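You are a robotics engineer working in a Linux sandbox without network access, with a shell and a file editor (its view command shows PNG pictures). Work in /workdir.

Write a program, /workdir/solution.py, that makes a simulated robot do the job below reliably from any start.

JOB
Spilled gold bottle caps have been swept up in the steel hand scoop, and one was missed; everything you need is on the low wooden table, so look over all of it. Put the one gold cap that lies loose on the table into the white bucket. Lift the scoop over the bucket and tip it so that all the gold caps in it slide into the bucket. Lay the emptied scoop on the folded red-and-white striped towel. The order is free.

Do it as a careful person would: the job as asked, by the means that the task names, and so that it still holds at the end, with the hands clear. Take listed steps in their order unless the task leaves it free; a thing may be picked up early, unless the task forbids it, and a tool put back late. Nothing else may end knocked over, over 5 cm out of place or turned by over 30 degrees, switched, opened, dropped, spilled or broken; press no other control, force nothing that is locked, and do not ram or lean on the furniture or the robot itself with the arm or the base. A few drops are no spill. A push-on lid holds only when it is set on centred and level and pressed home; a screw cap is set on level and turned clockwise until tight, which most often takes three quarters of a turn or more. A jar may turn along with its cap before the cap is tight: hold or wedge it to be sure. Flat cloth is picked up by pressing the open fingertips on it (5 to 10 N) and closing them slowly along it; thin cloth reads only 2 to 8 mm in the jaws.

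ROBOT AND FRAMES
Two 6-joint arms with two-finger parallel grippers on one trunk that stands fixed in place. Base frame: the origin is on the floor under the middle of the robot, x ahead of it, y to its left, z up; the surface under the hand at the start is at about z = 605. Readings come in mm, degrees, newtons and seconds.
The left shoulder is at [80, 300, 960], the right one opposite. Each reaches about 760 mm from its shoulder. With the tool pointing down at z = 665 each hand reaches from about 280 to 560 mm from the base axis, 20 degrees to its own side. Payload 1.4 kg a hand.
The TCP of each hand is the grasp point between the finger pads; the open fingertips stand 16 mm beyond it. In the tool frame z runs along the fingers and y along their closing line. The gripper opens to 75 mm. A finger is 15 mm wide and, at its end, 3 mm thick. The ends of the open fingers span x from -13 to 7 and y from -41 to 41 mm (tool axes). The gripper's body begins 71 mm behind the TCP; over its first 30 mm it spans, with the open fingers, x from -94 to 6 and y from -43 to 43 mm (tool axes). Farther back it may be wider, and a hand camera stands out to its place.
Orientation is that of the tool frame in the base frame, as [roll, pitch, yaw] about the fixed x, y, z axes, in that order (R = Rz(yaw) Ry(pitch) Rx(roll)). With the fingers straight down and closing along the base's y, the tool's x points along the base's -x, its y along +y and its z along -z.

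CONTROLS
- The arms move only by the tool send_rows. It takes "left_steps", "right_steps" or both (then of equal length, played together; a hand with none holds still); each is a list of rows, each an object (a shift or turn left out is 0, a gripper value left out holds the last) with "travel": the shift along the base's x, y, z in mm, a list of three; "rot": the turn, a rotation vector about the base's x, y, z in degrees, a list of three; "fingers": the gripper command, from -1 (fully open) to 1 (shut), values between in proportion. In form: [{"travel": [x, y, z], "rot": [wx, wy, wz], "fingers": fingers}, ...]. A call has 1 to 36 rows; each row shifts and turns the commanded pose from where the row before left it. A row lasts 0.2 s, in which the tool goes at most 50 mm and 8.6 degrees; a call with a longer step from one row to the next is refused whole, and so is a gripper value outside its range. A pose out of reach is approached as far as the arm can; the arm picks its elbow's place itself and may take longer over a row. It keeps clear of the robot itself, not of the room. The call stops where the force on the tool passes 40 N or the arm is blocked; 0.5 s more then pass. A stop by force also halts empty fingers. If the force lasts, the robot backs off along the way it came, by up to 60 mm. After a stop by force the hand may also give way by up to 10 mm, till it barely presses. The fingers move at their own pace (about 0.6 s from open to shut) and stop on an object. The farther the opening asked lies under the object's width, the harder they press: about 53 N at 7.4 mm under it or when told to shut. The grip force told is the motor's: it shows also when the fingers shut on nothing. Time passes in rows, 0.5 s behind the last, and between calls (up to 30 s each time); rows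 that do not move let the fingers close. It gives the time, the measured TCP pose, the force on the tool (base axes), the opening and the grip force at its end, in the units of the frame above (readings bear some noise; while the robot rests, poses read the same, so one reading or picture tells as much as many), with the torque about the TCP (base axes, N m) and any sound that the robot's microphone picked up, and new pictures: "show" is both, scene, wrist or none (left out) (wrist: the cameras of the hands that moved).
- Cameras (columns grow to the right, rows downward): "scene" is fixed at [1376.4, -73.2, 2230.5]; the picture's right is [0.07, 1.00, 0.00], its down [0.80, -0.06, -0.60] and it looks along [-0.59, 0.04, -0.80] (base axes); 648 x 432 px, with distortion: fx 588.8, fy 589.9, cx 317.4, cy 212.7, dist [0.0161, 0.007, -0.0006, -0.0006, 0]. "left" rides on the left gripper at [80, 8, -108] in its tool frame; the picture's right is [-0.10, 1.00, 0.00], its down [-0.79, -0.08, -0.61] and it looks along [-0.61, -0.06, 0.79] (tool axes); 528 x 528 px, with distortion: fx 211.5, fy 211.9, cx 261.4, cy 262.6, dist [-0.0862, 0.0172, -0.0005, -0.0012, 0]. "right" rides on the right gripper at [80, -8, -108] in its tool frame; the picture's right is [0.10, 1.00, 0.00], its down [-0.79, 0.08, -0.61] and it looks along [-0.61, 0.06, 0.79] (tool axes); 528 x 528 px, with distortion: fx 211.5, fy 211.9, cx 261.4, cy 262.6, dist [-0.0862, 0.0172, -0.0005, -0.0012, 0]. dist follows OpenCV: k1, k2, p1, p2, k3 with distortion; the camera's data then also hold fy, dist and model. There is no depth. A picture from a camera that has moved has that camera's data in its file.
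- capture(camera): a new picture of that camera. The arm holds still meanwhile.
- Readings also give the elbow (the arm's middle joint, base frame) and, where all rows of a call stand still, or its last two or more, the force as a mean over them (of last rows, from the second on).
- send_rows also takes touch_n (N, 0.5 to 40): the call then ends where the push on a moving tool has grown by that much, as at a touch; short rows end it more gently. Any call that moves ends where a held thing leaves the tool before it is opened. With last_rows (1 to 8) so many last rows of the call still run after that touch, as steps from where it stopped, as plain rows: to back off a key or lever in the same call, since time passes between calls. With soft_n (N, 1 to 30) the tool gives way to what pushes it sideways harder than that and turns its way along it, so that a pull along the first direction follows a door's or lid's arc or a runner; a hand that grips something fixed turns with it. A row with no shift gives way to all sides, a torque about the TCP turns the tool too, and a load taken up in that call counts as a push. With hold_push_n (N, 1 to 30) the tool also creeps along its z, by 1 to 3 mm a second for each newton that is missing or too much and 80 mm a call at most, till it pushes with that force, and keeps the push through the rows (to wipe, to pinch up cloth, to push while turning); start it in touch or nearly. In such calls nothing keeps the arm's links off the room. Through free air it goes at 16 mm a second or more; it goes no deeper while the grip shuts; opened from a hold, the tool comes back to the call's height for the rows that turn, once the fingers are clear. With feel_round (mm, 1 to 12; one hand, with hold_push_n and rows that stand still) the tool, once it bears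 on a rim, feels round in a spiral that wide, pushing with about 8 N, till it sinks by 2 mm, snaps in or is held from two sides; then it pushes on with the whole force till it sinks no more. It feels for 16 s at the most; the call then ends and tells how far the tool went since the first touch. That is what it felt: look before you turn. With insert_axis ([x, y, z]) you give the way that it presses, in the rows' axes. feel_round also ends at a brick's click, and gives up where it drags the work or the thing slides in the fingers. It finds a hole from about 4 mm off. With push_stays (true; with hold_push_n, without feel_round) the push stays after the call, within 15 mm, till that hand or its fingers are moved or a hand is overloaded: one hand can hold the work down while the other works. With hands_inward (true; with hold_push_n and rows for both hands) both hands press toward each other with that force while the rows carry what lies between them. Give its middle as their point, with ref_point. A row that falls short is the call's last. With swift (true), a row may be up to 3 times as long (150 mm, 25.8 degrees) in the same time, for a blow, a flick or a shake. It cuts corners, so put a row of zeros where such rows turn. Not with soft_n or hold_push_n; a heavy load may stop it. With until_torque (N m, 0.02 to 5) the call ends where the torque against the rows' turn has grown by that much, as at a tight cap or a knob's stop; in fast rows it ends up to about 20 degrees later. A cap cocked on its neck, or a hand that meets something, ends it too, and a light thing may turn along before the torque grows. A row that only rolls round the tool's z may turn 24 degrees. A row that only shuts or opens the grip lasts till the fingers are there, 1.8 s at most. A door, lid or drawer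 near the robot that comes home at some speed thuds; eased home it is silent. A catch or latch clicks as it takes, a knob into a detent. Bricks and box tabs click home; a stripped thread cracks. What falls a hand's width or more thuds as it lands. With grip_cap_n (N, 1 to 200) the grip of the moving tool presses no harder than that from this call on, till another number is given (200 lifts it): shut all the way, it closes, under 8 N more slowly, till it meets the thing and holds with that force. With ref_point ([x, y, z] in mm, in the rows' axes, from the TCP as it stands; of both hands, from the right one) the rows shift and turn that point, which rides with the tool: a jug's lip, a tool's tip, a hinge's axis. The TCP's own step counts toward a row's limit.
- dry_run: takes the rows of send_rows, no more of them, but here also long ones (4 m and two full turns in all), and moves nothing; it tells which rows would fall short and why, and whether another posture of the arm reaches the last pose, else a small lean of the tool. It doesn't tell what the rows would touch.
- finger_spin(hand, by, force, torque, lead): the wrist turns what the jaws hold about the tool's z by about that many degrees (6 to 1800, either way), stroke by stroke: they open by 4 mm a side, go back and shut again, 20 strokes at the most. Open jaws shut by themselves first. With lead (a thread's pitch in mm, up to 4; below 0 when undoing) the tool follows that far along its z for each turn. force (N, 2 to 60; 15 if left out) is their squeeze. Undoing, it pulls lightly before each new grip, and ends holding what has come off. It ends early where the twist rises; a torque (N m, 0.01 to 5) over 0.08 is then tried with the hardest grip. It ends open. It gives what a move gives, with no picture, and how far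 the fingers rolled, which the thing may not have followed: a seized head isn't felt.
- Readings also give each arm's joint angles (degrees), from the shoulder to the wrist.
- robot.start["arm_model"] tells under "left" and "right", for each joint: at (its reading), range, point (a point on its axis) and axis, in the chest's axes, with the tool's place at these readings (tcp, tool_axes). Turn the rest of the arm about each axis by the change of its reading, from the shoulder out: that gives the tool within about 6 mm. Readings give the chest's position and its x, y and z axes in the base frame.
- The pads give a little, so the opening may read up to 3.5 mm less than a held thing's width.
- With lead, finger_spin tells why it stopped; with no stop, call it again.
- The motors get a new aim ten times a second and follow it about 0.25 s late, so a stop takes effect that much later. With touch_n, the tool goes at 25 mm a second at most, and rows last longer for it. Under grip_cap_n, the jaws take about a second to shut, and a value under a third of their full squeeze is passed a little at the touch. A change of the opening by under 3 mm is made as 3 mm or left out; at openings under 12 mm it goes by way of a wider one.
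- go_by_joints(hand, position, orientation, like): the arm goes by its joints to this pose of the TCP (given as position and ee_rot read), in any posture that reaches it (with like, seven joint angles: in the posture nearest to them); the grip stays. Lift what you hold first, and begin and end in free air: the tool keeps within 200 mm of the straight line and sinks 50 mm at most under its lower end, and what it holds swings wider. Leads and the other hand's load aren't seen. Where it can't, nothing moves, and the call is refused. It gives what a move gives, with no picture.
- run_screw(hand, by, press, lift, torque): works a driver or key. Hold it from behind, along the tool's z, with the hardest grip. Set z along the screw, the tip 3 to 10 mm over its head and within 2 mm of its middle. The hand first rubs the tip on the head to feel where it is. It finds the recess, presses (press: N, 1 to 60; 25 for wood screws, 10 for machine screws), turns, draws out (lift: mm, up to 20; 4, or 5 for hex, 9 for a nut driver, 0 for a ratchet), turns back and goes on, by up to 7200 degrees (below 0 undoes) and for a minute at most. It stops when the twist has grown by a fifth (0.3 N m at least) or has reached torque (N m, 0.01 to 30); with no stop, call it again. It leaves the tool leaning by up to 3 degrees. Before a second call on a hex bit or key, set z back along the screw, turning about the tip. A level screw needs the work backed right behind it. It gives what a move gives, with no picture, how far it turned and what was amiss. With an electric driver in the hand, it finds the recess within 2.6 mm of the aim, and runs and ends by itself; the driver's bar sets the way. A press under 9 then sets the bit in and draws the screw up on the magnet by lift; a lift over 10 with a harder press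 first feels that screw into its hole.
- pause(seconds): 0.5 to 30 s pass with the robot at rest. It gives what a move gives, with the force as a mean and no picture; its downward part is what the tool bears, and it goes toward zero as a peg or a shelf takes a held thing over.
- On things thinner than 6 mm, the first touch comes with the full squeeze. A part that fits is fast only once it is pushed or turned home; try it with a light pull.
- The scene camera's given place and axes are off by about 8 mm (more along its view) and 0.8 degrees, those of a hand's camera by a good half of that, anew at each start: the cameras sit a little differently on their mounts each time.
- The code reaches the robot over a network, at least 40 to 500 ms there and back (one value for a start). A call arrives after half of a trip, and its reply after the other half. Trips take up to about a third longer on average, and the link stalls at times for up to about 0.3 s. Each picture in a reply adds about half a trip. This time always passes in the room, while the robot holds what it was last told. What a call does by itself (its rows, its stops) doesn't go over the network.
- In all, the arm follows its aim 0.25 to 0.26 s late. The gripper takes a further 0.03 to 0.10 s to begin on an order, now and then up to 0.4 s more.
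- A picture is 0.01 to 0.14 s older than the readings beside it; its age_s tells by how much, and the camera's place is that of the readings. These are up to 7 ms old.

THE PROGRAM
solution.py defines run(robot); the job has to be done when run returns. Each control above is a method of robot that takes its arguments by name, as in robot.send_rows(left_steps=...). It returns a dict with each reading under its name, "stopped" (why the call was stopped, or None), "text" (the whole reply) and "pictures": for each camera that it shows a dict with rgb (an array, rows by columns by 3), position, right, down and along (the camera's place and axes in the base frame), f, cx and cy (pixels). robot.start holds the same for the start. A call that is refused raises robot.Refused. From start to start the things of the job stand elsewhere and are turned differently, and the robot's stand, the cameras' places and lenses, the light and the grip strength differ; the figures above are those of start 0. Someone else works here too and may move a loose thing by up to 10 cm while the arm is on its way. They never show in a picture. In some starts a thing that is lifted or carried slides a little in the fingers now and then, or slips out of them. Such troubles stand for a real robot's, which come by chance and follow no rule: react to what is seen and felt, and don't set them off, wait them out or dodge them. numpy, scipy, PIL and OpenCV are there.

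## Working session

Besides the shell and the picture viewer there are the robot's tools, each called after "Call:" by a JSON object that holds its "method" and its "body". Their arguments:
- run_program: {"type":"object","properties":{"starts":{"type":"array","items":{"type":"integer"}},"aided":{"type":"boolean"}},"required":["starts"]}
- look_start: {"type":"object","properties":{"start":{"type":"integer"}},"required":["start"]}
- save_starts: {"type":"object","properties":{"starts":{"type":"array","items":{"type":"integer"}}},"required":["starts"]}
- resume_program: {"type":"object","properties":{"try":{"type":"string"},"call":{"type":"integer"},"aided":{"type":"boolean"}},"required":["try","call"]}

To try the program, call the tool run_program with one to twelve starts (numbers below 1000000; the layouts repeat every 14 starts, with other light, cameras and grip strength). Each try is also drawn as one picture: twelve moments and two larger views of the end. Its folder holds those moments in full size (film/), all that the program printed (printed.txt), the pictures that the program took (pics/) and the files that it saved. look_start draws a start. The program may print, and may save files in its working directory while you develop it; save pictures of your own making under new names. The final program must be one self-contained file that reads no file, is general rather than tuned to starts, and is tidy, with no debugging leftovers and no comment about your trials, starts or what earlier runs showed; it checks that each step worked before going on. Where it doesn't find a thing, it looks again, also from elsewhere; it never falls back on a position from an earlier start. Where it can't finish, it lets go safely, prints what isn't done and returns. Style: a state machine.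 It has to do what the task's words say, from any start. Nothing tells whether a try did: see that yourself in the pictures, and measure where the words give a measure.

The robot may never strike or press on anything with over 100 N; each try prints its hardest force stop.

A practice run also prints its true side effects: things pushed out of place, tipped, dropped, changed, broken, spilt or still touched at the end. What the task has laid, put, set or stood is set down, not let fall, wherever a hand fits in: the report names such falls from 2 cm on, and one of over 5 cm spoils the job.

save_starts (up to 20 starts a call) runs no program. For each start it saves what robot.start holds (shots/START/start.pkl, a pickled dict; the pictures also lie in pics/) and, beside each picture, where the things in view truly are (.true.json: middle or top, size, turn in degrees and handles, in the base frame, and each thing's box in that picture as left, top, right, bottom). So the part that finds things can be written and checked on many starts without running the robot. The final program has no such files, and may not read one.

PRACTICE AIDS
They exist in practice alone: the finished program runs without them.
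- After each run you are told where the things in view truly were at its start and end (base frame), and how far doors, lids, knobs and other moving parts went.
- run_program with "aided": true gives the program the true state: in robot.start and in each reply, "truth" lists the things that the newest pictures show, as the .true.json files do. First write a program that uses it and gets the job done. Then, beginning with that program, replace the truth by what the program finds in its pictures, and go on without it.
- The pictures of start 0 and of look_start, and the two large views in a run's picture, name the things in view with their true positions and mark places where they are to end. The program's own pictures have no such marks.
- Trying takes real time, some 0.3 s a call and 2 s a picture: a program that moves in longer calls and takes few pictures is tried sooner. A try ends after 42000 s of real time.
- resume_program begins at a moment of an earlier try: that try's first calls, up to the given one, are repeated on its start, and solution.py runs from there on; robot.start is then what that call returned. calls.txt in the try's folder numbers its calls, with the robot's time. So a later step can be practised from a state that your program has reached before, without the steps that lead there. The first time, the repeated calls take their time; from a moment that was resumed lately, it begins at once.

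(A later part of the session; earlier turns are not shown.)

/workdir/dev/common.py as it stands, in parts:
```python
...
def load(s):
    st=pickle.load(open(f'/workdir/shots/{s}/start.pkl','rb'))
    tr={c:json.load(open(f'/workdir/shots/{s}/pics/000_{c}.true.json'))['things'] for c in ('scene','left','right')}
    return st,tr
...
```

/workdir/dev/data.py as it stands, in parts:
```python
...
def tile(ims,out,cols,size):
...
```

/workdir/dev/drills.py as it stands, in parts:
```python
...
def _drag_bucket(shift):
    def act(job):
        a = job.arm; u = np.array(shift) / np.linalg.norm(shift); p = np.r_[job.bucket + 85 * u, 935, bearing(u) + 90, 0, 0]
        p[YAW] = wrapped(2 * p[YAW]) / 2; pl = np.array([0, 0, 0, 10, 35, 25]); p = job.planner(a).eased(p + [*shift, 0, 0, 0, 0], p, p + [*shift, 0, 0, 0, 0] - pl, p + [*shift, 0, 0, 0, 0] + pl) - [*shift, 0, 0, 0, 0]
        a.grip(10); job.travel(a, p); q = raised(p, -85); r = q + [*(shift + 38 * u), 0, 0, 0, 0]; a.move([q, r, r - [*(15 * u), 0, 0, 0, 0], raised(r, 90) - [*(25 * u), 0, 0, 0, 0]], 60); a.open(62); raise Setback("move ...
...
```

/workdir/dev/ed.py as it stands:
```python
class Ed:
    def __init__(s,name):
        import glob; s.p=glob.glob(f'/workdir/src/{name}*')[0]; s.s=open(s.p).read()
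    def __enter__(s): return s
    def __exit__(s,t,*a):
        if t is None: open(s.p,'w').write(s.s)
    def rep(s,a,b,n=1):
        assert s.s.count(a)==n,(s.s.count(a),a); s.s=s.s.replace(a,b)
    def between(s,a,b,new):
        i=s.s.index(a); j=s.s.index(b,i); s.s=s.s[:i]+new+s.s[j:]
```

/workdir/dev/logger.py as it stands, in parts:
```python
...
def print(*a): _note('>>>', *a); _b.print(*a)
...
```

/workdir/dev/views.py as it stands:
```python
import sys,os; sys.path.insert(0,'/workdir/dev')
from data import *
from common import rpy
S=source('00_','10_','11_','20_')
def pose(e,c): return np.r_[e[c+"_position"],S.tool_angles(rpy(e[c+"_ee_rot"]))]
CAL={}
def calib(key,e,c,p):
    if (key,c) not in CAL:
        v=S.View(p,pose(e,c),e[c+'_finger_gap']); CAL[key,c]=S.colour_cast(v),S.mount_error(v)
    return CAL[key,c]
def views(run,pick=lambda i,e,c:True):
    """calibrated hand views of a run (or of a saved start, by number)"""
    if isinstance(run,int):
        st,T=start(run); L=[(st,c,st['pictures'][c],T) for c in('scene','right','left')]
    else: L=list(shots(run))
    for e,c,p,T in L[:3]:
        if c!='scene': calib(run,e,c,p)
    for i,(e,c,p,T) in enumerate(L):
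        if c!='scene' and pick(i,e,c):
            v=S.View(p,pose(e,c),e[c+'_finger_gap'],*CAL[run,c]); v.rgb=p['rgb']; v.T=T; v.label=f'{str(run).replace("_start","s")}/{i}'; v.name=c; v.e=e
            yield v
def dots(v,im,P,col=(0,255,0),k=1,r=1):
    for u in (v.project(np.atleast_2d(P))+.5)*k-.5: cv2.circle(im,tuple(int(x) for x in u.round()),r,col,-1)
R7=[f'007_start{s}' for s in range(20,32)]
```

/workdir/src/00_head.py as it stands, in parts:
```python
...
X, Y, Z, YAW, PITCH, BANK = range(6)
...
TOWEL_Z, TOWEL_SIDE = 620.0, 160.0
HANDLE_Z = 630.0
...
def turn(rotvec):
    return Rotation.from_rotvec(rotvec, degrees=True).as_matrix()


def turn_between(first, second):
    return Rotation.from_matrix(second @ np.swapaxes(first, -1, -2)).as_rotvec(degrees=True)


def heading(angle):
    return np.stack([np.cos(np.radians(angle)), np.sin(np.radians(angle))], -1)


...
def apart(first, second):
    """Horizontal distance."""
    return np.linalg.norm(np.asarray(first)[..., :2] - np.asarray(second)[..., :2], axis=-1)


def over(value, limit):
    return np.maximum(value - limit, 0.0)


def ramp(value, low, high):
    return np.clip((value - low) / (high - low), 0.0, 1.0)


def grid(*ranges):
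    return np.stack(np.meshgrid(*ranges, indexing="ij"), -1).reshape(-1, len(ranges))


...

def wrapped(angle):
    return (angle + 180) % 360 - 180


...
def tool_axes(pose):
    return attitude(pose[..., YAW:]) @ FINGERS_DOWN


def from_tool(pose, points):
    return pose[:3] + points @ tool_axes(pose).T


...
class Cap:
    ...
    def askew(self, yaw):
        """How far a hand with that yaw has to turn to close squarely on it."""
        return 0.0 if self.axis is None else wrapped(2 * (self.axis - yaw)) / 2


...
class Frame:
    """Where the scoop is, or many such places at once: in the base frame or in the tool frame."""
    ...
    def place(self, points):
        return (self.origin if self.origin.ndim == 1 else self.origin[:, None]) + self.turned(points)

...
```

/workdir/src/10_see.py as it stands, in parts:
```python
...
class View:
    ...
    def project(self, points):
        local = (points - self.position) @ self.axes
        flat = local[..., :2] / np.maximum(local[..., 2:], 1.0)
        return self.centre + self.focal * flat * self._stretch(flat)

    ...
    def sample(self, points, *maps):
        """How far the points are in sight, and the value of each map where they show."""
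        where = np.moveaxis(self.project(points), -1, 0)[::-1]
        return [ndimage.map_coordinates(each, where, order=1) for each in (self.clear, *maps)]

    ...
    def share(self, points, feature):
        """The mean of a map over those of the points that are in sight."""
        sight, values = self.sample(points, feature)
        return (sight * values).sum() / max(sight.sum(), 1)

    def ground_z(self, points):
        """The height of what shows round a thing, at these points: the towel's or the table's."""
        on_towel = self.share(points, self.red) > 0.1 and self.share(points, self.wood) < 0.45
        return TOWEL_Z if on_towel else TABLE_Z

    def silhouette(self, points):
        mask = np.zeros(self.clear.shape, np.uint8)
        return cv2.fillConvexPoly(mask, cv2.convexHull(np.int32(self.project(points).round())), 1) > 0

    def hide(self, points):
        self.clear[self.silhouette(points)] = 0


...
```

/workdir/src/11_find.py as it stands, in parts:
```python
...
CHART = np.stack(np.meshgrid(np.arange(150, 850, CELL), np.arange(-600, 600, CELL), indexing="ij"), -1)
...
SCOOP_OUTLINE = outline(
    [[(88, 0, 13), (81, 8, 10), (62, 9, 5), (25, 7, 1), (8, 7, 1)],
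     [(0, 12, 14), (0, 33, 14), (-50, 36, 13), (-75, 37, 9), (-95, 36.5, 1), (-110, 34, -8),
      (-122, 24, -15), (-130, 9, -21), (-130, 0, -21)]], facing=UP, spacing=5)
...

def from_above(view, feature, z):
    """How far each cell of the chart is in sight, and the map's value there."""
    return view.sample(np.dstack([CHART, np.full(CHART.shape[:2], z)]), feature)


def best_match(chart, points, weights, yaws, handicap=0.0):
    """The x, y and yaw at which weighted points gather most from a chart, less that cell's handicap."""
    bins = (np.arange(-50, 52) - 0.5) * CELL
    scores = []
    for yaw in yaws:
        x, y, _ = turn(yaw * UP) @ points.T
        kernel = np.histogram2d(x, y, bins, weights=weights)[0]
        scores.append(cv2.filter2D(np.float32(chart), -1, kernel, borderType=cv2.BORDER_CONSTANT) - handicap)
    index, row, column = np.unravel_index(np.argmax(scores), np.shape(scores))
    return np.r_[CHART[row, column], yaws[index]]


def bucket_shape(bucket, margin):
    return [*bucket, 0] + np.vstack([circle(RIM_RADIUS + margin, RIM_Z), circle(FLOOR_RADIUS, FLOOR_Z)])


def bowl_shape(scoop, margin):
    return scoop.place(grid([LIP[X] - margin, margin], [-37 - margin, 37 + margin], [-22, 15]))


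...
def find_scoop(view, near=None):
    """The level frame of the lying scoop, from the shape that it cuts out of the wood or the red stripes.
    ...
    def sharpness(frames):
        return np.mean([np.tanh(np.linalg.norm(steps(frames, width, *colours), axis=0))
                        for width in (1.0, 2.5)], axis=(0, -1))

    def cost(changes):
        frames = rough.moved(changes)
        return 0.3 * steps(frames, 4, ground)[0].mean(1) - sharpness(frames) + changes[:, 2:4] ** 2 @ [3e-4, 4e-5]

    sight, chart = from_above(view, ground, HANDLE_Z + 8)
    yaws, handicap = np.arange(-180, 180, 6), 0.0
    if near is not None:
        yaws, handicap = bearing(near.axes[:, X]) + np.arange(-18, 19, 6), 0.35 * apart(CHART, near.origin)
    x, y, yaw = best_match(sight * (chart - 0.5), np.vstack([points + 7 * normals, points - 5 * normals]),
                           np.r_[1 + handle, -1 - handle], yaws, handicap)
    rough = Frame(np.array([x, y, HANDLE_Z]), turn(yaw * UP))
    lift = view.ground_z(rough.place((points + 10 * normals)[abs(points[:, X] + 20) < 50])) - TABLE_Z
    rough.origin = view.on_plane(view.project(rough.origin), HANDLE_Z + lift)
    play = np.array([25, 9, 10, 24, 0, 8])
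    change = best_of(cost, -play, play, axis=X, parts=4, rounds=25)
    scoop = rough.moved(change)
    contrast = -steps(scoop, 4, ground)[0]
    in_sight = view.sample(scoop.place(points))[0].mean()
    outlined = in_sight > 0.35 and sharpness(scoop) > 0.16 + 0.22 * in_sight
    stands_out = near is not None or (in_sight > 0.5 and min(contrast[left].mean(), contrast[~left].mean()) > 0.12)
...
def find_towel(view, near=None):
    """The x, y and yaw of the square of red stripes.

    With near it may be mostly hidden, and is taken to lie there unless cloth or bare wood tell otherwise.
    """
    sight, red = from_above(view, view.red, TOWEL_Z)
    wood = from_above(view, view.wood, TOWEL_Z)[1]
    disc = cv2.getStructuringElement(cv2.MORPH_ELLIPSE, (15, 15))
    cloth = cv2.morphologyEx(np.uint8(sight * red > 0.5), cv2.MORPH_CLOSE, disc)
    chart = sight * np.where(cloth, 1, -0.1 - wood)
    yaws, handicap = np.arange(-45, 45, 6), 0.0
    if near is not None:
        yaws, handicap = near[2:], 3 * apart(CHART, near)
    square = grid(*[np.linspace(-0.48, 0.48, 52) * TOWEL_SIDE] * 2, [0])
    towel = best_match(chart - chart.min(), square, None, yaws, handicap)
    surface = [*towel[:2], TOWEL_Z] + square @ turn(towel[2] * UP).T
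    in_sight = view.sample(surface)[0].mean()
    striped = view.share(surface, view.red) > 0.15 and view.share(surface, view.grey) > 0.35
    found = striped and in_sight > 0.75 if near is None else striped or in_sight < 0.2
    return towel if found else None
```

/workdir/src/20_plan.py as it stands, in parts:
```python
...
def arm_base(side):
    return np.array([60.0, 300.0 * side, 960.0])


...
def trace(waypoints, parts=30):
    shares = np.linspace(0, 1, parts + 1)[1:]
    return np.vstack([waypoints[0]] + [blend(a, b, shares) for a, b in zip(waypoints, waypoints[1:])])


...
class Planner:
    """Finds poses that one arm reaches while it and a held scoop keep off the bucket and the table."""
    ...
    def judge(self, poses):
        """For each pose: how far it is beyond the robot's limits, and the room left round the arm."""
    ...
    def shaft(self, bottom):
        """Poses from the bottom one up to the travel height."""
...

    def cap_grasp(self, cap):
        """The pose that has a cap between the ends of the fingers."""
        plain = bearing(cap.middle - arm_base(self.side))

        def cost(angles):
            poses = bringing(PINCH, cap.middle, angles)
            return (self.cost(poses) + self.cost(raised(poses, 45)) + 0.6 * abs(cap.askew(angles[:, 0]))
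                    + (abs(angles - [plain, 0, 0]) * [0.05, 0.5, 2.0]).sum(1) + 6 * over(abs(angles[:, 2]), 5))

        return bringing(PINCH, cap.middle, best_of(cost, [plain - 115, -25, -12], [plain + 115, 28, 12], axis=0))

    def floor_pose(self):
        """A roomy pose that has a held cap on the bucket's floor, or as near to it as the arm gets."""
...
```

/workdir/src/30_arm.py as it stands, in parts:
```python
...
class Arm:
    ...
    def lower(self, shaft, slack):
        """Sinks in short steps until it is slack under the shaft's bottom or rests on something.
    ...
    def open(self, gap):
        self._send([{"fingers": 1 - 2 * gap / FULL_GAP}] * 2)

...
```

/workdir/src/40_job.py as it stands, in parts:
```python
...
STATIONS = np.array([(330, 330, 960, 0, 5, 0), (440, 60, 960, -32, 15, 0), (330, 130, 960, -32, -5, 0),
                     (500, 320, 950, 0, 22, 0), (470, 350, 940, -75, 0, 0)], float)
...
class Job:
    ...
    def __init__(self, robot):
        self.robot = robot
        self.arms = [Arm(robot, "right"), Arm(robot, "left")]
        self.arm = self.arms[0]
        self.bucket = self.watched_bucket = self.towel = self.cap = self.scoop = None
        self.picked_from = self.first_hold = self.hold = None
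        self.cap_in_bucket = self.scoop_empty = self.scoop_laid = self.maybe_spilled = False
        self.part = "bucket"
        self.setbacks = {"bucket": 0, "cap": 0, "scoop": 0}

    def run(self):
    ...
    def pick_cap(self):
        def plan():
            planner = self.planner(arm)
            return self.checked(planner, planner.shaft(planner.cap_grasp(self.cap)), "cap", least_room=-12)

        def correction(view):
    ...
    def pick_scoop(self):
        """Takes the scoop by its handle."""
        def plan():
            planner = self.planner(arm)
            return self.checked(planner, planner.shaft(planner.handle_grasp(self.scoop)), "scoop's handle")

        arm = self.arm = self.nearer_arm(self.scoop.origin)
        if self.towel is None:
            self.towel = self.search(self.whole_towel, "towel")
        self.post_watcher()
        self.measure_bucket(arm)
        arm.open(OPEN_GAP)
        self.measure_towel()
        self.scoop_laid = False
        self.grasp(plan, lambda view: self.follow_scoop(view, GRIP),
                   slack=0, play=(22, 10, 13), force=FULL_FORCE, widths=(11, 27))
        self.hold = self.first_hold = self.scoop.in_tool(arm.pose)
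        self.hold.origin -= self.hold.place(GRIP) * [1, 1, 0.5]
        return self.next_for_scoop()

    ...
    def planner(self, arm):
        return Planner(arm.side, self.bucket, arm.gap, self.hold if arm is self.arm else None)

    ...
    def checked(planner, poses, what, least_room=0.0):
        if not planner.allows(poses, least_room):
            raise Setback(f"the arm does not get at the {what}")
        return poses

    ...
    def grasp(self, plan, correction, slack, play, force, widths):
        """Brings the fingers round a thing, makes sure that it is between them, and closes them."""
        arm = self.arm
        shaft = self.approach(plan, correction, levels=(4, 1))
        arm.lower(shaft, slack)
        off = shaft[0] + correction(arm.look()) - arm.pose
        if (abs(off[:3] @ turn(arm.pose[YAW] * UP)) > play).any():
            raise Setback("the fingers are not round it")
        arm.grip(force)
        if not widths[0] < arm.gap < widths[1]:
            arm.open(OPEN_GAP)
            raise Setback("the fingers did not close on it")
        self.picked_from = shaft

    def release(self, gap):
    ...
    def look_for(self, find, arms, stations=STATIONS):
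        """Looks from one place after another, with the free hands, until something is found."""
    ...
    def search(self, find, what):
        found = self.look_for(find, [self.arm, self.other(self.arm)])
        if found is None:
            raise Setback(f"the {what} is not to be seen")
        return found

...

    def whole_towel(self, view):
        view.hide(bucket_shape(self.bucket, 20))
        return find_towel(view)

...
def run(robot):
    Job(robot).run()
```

View /tmp/a.png

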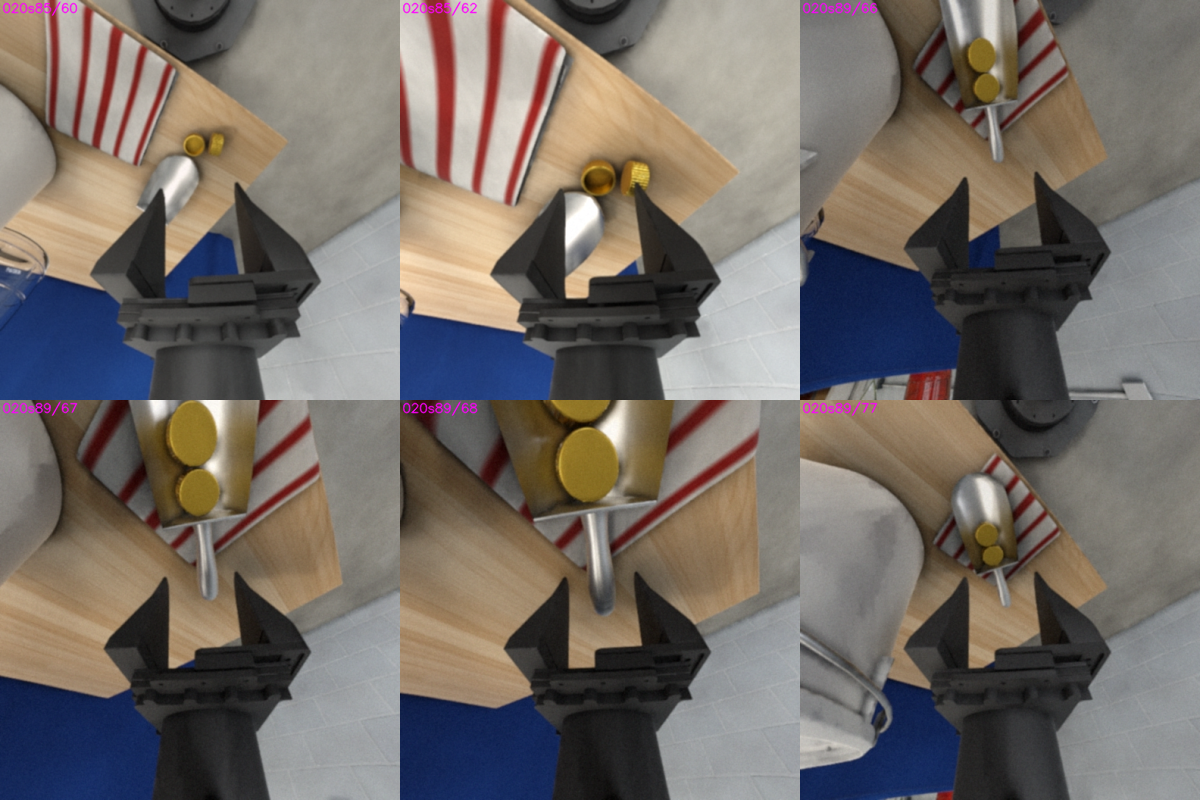

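```bash
cd /workdir && python3 - <<'E'
import sys,re; sys.path.insert(0,'dev')
from views import *
import collections
Zs=collections.defaultdict(list)
for d in glob.glob('runs/01[459]*')+glob.glob('runs/020*'):
    on=False
    for l in open(d+'/trace.txt'):
        m=re.search(r"'scoop': \(\[\S+ \S+ ([\d.]+)",l)
        if m: on=float(m[1])>635
        if ' capture ' in l: tag=l.split()[-1].split('>')[-1]
        m=re.search(r'find_scoop \(array\(\[(.*?)\]',l)
        if m: Zs[on,tag].append(float(m[1].split(',')[2]))
for k,v in sorted(Zs.items()): print(k,len(v),np.percentile(v,[0,10,50,90,100]).round())
R=[]
for d in sorted(glob.glob('runs/020*')):
    for v in views(d[5:],lambda i,e,c:e['tag'].endswith(('measure_towel>approach','look_over_scoop'))):
        t=v.T['scoop']; ax=S.turn(t['yaw']*S.UP); v.hide(S.bowl_shape(S.Frame(np.array(t['centre'])+ax@[26,0,4],ax),3))
        sq=S.grid(*[np.linspace(-0.48,0.48,52)*160]*2,[0])+[*v.T['towel']['centre'][:2],620]
        sel=v.silhouette(sq)&(v.clear>0)&(v.red<.1)&(v.wood<.3)
        R.append((v.share(sq,v.grey),v.share(sq,v.red),v.share(sq,v.wood),*np.median(v.tint[sel],0),v.label))
R.sort()
for r in R[:5]+R[-2:]: print(np.round(r[:5],2),r[5])
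print(min(r[1] for r in R))
E
```

```text
(False, 'approach') 166 [625. 627. 629. 632. 638.]
(False, 'grasp') 71 [623. 626. 628. 629. 631.]
(False, 'look_for') 142 [622. 624. 629. 632. 636.]
(False, 'look_over_scoop') 2 [628. 629. 632. 634. 635.]
(True, 'approach') 6 [638. 638. 640. 647. 650.]
(True, 'grasp') 3 [629. 631. 639. 640. 640.]
(True, 'look_for') 7 [630. 630. 644. 648. 650.]
(True, 'look_over_scoop') 45 [643. 644. 646. 649. 653.]
[0.4 0.1 0.4 0.  0. ] 020s89/77
[0.4 0.1 0.4 0.  0. ] 020s89/63
[0.5 0.2 0.3 0.  0.1] 020s93/65
[0.5 0.2 0.3 0.  0. ] 020s94/87
[0.5 0.2 0.3 0.  0. ] 020s111/45
[0.6 0.3 0.1 0.  0. ] 020s94/46
[0.6 0.3 0.1 0.  0. ] 020s90/34
0.12247922653925512
```

```bash
cd /workdir && python3 - <<'E'
import sys; sys.path.insert(0,'dev')
from ed import Ed
with Ed('10') as e: e.rep('self.share(points, self.red) > 0.1 and','self.share(points, self.red) > 0.05 and')
with Ed('11') as e:
    e.rep('[abs(points[:, X] + 20) < 50]','[abs(points[:, X] + 45) < 44]')
    e.rep('view.share(surface, view.red) > 0.15','view.share(surface, view.red) > 0.1')
    e.rep('striped and in_sight > 0.75','striped and in_sight > 0.5')
with Ed('00') as e:
    e.rep('''        return 0.0 if self.axis is None else wrapped(2 * (self.axis - yaw)) / 2
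''','''        return 0.0 if self.axis is None else crossing(self.axis, yaw)
''')
    e.rep('''def wrapped(angle):
    return (angle + 180) % 360 - 180
''','''def crossing(first, second):
    """The angle between two lines with these bearings."""
    return (first - second + 90) % 180 - 90
''')
with Ed('20') as e:
    e.rep('''    def cap_grasp(self, cap):
        """The pose that has a cap between the ends of the fingers."""''','''    def cap_grasp(self, cap, failed_yaws=()):
        """The pose that has a cap between the ends of the fingers, turned away from yaws that have failed."""''')
    e.rep('''+ 6 * over(abs(angles[:, 2]), 5))''','''+ 6 * over(abs(angles[:, 2]), 5)
                    + sum(0.4 * over(70, abs(crossing(angles[:, 0], yaw))) for yaw in failed_yaws))''')
with Ed('40') as e:
    e.rep('''            return self.checked(planner, planner.shaft(planner.cap_grasp(self.cap)), "cap", least_room=-12)
''','''            shaft = planner.shaft(planner.cap_grasp(self.cap, self.failed_yaws))
            return self.checked(planner, shaft, "cap", least_room=-12)
''')
    e.rep('''        arm.lower(shaft, slack)
        off =''','''        self.failed_yaws.append(shaft[0, YAW])
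        arm.lower(shaft, slack)
        off =''')
    e.rep('''        self.picked_from = shaft
''','''        self.picked_from, self.failed_yaws = shaft, []
''')
    e.rep('''        self.part = "bucket"
        self.setbacks =''','''        self.failed_yaws = []
        self.part = "bucket"
        self.setbacks =''')
    e.rep('''    def whole_towel(self, view):
        view.hide(bucket_shape(self.bucket, 20))
''','''    def bare_towel(self, view):
        view.hide(bucket_shape(self.bucket, 20))
        view.hide(bowl_shape(self.scoop, 3))
''')
    e.rep('self.whole_towel','self.bare_towel',2)
E
grep -n wrapped src/*.py; sed -i 's/wrapped(2 \* p\[YAW\]) \/ 2/crossing(p[YAW], 0)/' dev/drills.py
cat > dev/t_towel2.py <<'E'
import sys; sys.path.insert(0,'/workdir/dev')
from views import *
from multiprocessing import Pool
def one(run):
    o=[]
    for v in views(run,lambda i,e,c:e['tag'].endswith('look_for')):
        t=v.T['scoop']; ax=S.turn(t['yaw']*S.UP); v.hide(S.bowl_shape(S.Frame(np.array(t['centre'])+ax@[26,0,4],ax),3)); v.hide(S.bucket_shape(v.T['bucket']['centre'][:2],20))
        f=S.find_towel(v); o.append(v.name[0]+('-' if f is None else '%.0f'%S.apart(f,v.T['towel']['centre'])))
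    return run[4:]+' '+' '.join(o[:26])
with Pool(2) as p: print('\n'.join(p.map(one,[d.split('/')[-1] for a in sys.argv[1:] for d in sorted(glob.glob('/workdir/runs/'+a+'*'))],1)))
E
python3 dev/t_towel2.py 020_start8 020_start9
```

```text
start84 r19 l42 r19 l42 r21 l42 l42 l40 r19 l40 r17 l40 r13 l31 r6 l13 r- l- r- l30 l40 l40 r19 l40 r13 l28
start85 r34 l32 r34 l34 r34 l36 l36 l32 l32 r34 l32 r25 l32 l32 r34 l32 l30 l32 r34 l32 l32 l32 r37 l30 l30 l30
start86 r34 l16 r32 l17 r34 l17 l17 l17 l17 r32 l17 r- l- r24 l19 r- l- r- l19 r- l15 r- l- r- l- r-
start88 r27 l19 r27 l16 r27 l16 l16 l20 l19 r28 l19 r- l13 r27 l10 r- l- r- l9 l17 l17 r28 l17 r- l13 r27
start89 r7 l28 r7 l28 r7 l28 l28 l28 l28 r4 l28 l- r- l- l- l- r- l- l- l- r- r- l- l- r- l-
start90 r16 l4 r16 r16 l4 r16 l4 r16 l4 l4 r- l-
start92 r21 l9 r21 r21 l9 r21 l9 r18 l9 l9 r- l-
start93 r13 l24 r13 l24 r14 l24 l24 l24 l24 r10 l24 r10 l17 r8 l20 r- l- r- l- r- l21 r- l- r- l18 r-
start94 r36 l6 r36 l6 r37 l6 l6 l3 l3 r31 l3 r28 l23 r- l22 r- l20 r- l7 l5 l5 r31 l23 r34 l5 r25
```

```bash
cd /workdir && python3 - <<'E'
import sys,re; sys.path.insert(0,'dev')
from views import *
from multiprocessing import Pool
def one(run):
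    R=[]
    ok=lambda i,e,c:c=='left' and (i<3 or (run=='020_start89' and e['tag'].endswith('look_for') and 77<i<84))
    for v in views(run,ok):
        t=v.T['scoop']; ax=S.turn(t['yaw']*S.UP); v.hide(S.bowl_shape(S.Frame(np.array(t['centre'])+ax@[26,0,4],ax),3)); v.hide(S.bucket_shape(v.T['bucket']['centre'][:2],20))
        sq=S.grid(*[np.linspace(-0.48,0.48,52)*160]*2,[0])+[*v.T['towel']['centre'][:2],620]
        k=v.tint[...,0]-abs(v.tint[...,1]); red2=S.ramp(k,.1,.3)
        tab=S.grid(np.arange(280,750,6.),np.arange(-350,350,6.),[620.]); tab=tab[S.apart(tab,sq.mean(0))>160]
        R.append((v.share(sq,v.red),v.share(sq,red2),v.share(sq,v.grey),v.sample(sq)[0].mean(),100*v.share(tab,red2),v.label))
    return R
with Pool(2) as p: R=sorted(sum(p.map(one,list(range(20))+list(range(32,52))+[d[5:] for d in glob.glob('runs/01[3459]*')+glob.glob('runs/020*')]),[]))
for r in R[:9]: print(' '.join('%.2f'%x for x in r[:5]),r[5])
A=np.array([r[:5] for r in R]); print(len(A),[np.round(np.percentile(A[:,i],[0,10,50,100]),2).tolist() for i in range(5)])
E
```

```text
0.11 0.16 0.58 0.48 0.00 020s89/78
0.11 0.16 0.58 0.47 0.00 020s89/79
0.11 0.16 0.58 0.48 0.00 020s89/82
0.11 0.17 0.58 0.48 0.00 020s89/83
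0.18 0.23 0.45 1.00 0.00 013s57/2
0.18 0.23 0.48 1.00 0.00 015s84/2
0.18 0.23 0.48 1.00 0.00 019s84/2
0.18 0.23 0.48 1.00 0.00 020s84/2
0.19 0.24 0.48 1.00 0.00 015s85/2
104 [[0.11, 0.2, 0.26, 0.29], [0.16, 0.24, 0.31, 0.34], [0.43, 0.48, 0.56, 0.62], [0.47, 1.0, 1.0, 1.0], [0.0, 0.0, 0.0, 0.0]]
```

```bash
cd /workdir && python3 - <<'E'
import sys; sys.path.insert(0,'dev')
from ed import Ed
with Ed('10') as e: e.rep('abs(yellowish), 0.2, 0.4)','abs(yellowish), 0.13, 0.32)')
with Ed('11') as e: e.rep('striped and in_sight > 0.5','striped and in_sight > 0.4')
E
cat > dev/t_survey.py <<'E'
"""survey finders on every recorded station view: wrong or missing results"""
import sys; sys.path.insert(0,'/workdir/dev')
from views import *
from multiprocessing import Pool
def one(run):
    o=[];n=0;seen=set()
    for v in views(run,lambda i,e,c:e['tag'].endswith('look_for')):
        t=v.T['scoop']; key=(v.name,tuple((v.pose[:2]/40).round()),tuple(t['centre']))
        if key in seen: continue
        seen.add(key); n+=1
        ax=S.turn(t['yaw']*S.UP); true=S.Frame(np.array(t['centre'])+ax@[26,0,4],ax); v.hide(S.bucket_shape(v.T['bucket']['centre'][:2],20))
        f=S.find_scoop(v); first=v.name=='left' and S.apart(v.pose,[330,330])<20
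        if f is None:
            if first: o.append(v.label[4:]+':None')
        elif S.apart(f.origin,true.origin)>55 or abs(S.turn_between(f.axes,ax)[2])>12 or abs(f.origin[2]-true.origin[2])>10: o.append(f'{v.label[4:]}:{(f.origin-true.origin).round()}{S.turn_between(f.axes,ax)[2]:.0f}')
    return n,o
with Pool(2) as p: R=p.map(one,[d.split('/')[-1] for a in sys.argv[1:] for d in sorted(glob.glob('/workdir/runs/'+a+'*'))],1)
print(sum(r[0] for r in R),' '.join(sum([r[1] for r in R],[])))
E
time python3 dev/t_survey.py 014 019 020
```

```text
359 71/46:None 72/28:None 72/62:None 73/58:None 74/42:None 75/50:None 76/38:None 77/38:None 79/38:None 80/38:None 100/40:[-32.  35. -19.]-131 102/44:None 104/38:None 107/50:None 69/41:None 75/69:[-11.  25. -20.]-122 80/38:None 84/50:None 96/40:None 97/41:None 99/40:None 110/45:None 111/47:None 124/47:None 84/118:None 86/63:None 88/87:None 89/30:None 89/56:[-13.  -2.  -2.]-131 89/57:[ -4.   6. -16.]-3 89/86:[-11.   3. -11.]-3 90/51:None 92/51:[-53.  15. -19.]-131 93/32:[-183. -106.   17.]1 93/67:None 94/52:None 94/89:None
real	4m23.860s
user	8m22.207s
sys	0m2.243s
```

```bash
cd /workdir && cp src/11_find.py /tmp/11_find.bak && python3 - <<'E'
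import sys; sys.path.insert(0,'dev')
from ed import Ed
with Ed('11') as e:
    e.rep('''def best_match(''','''def ground_chart(view, z):
    """How far each cell of the chart is in sight, is bare wood, and is striped cloth."""
    sight, wood, red = view.sample(np.dstack([CHART, np.full(CHART.shape[:2], z)]), view.wood, view.red)
    disc = cv2.getStructuringElement(cv2.MORPH_ELLIPSE, (15, 15))
    return sight, wood, cv2.morphologyEx(np.uint8(sight * red > 0.4), cv2.MORPH_CLOSE, disc)


def best_match(''')
    e.between('def from_above(','def ground_chart(','')
    e.between('    sight, red = from_above(view, view.red, TOWEL_Z)','    chart = sight * np.where','    sight, wood, cloth = ground_chart(view, TOWEL_Z)\n')
    e.rep('sight, chart = from_above(view, ground, HANDLE_Z + 8)','sight, wood, cloth = ground_chart(view, HANDLE_Z + 8)')
    e.rep('''best_match(sight * (chart - 0.5), np.vstack([points + 7 * normals, points - 5 * normals]),
                           np.r_''','''best_match(sight * (np.maximum(wood, cloth) - 0.5),
                           np.vstack([points + 7 * normals, points - 5 * normals]),
                           np.r_''')
E
cat > dev/t_ontowel.py <<'E'
import sys; sys.path.insert(0,'/workdir/dev')
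from views import *
ims=[]
for run,k in[('019_start100',40),('019_start102',44),('019_start80',38),('020_start92',51),('020_start93',32),('020_start89',56),('014_start72',28),('020_start89',30)]:
    for v in views(run,lambda i,e,c:i==k):
        v.hide(S.bucket_shape(v.T['bucket']['centre'][:2],20)); loc={}
        def prof(fr,ev,a):
            if ev=='return' and fr.f_code.co_name=='find_scoop': loc.update(fr.f_locals)
        sys.setprofile(prof); f=S.find_scoop(v); sys.setprofile(None)
        im=v.rgb*(.6+.4*v.clear[...,None]); im=cv2.resize(np.uint8(im),None,fx=2,fy=2); dots(v,im,loc['scoop'].place(S.SCOOP_OUTLINE[0]),k=2)
        c=np.clip(v.project(np.array(v.T['towel']['centre'])).astype(int)*2,200,856); ims.append((v.label,im[c[1]-200:c[1]+200,c[0]-200:c[0]+200]))
        print(v.label,f is not None,'sight %.2f sharp %.2f contrast %.2f %.2f'%(loc['in_sight'],loc['sharpness'](loc['scoop']),loc['contrast'][loc['left']].mean(),loc['contrast'][~loc['left']].mean()),loc['plain'])
tile(ims,'/tmp/a.png',4,300)
E
python3 dev/t_ontowel.py
```

```text
019s100/40 True sight 1.00 sharp 0.61 contrast 0.42 0.65 True
019s102/44 False sight 1.00 sharp 0.36 contrast 0.23 0.37 True
019s80/38 True sight 1.00 sharp 0.59 contrast 0.37 0.61 True
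020s92/51 True sight 1.00 sharp 0.56 contrast 0.41 0.64 True
020s93/32 True sight 0.88 sharp 0.38 contrast 0.60 0.47 True
020s89/56 False sight 1.00 sharp 0.56 contrast 0.09 0.45 True
014s72/28 True sight 1.00 sharp 0.45 contrast 0.61 0.65 True
020s89/30 True sight 0.74 sharp 0.34 contrast 0.59 0.38 True
```

View /tmp/a.png

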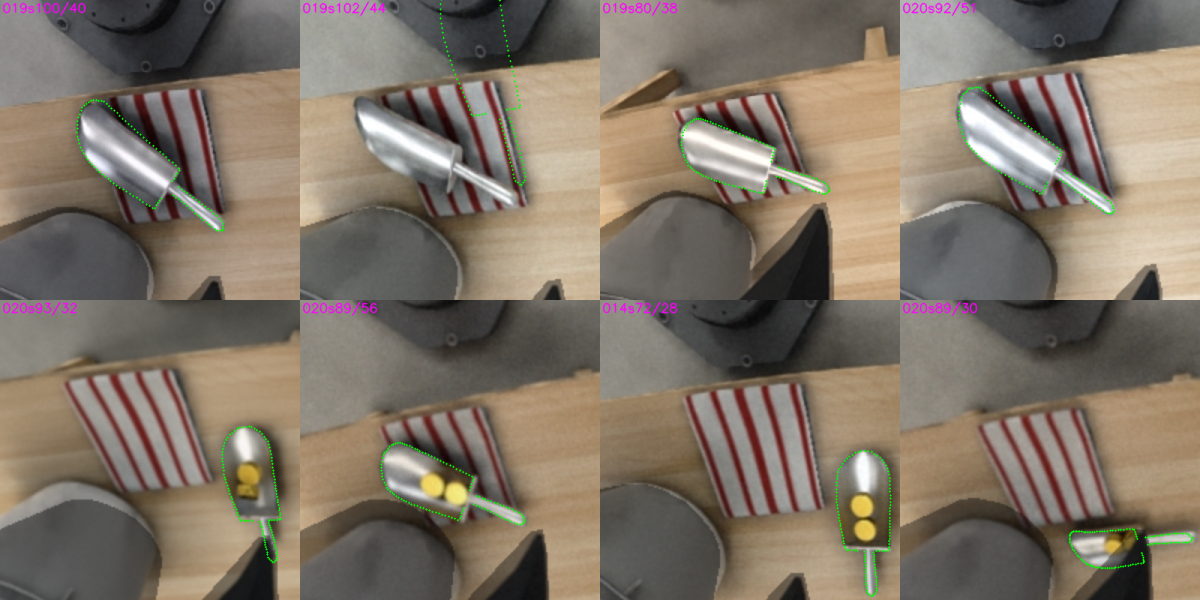

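```bash
cd /workdir && python3 - <<'E'
import sys; sys.path.insert(0,'dev')
from ed import Ed
with Ed('11') as e: e.rep('contrast[~left].mean()) > 0.12','contrast[~left].mean()) > 0.08')
with Ed('40') as e:
    e.rep('''            self.scoop = self.look_for(self.lying_scoop, self.arms[::-1])
''','''            stations = np.roll(STATIONS, -(self.setbacks["scoop"] // 2), axis=0)
            self.scoop = self.look_for(self.lying_scoop, self.arms[::-1], stations)
''')
E
time python3 dev/t_survey.py 013 014 015 019 020
```

```text
730 61/82:None 61/92:None 64/27:None 64/36:[-491. -772.  604.]31 73/66:[-97.  61.  -1.]36 84/57:None 86/41:[  3.  -4. -14.]-1 95/27:[  0.  -3. -13.]1 95/29:[-19. -22. -14.]1 95/31:[ -4.  -5. -14.]1 95/33:[-15. -17. -15.]1 102/44:None 107/50:None 89/57:[ -1.  14. -15.]1 94/52:None
real	7m12.798s
user	14m1.349s
sys	0m2.665s
```

```bash
cd /workdir && python3 - <<'E'
import sys; sys.path.insert(0,'dev')
from views import *
o=[]
for d in sorted(glob.glob('runs/01[459]*')+glob.glob('runs/020*')):
    L=pickle.load(open(d+'/log.pkl','rb')); top=None
    for e in L:
        if e['tag']=='put_cap>approach' and e.get('truth'):
            c=[np.array(t['centre']) for t in e['truth'] if t['name']=='spare screw cap']; p=pose(e,'right'); c=min(c,key=lambda k:np.linalg.norm(k-p[:3])); top=(c-p[:3])@S.tool_axes(p) if np.linalg.norm(c-p[:3])<40 else top
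        if e['tag']=='put_cap>release>open' and top is not None:
            o.append(f"L{int(d.split('start')[1])%14}:{S.from_tool(pose(e,'right'),top)[2]-617:.0f}"); break
print(' '.join(sorted(o)))
for dist in 595,610,625,640,660,680,700:
    b=S.arm_base(-1)[:2]+dist*S.heading(25); P=S.Planner(-1,b,42); w=P.floor_pose(); print(dist,w.round(),[x.round() for x in P.judge(w[None])])
E
```

```text
L0:1 L0:2 L0:3 L0:3 L10:13 L10:14 L10:15 L10:21 L11:4 L12:-0 L12:1 L12:2 L13:-1 L13:1 L13:2 L13:2 L1:3 L1:4 L1:4 L1:4 L2:-1 L2:4 L2:4 L2:5 L3:1 L3:2 L3:3 L4:-2 L4:-7 L4:3 L4:3 L5:-2 L5:1 L5:4 L5:5 L6:0 L6:3 L6:5 L7:0 L7:1 L8:-0 L8:5 L9:2 L9:2 L9:3 L9:4
595 [606. -53. 643. 141.  -2. -15.] [array([0.]), array([5.])]
610 [618. -45. 655. 141.  -0. -20.] [array([0.]), array([3.])]
625 [627. -36. 663. 140.   3. -24.] [array([0.]), array([-1.])]
640 [614. -18. 659. 110.  21. -23.] [array([0.]), array([-15.])]
660 [619. -10. 656.  94.  30. -21.] [array([0.]), array([-35.])]
680 [622. -24. 671. 110.  18. -24.] [array([0.]), array([-38.])]
700 [624. -27. 671. 109.  18. -24.] [array([1.]), array([-55.])]
```

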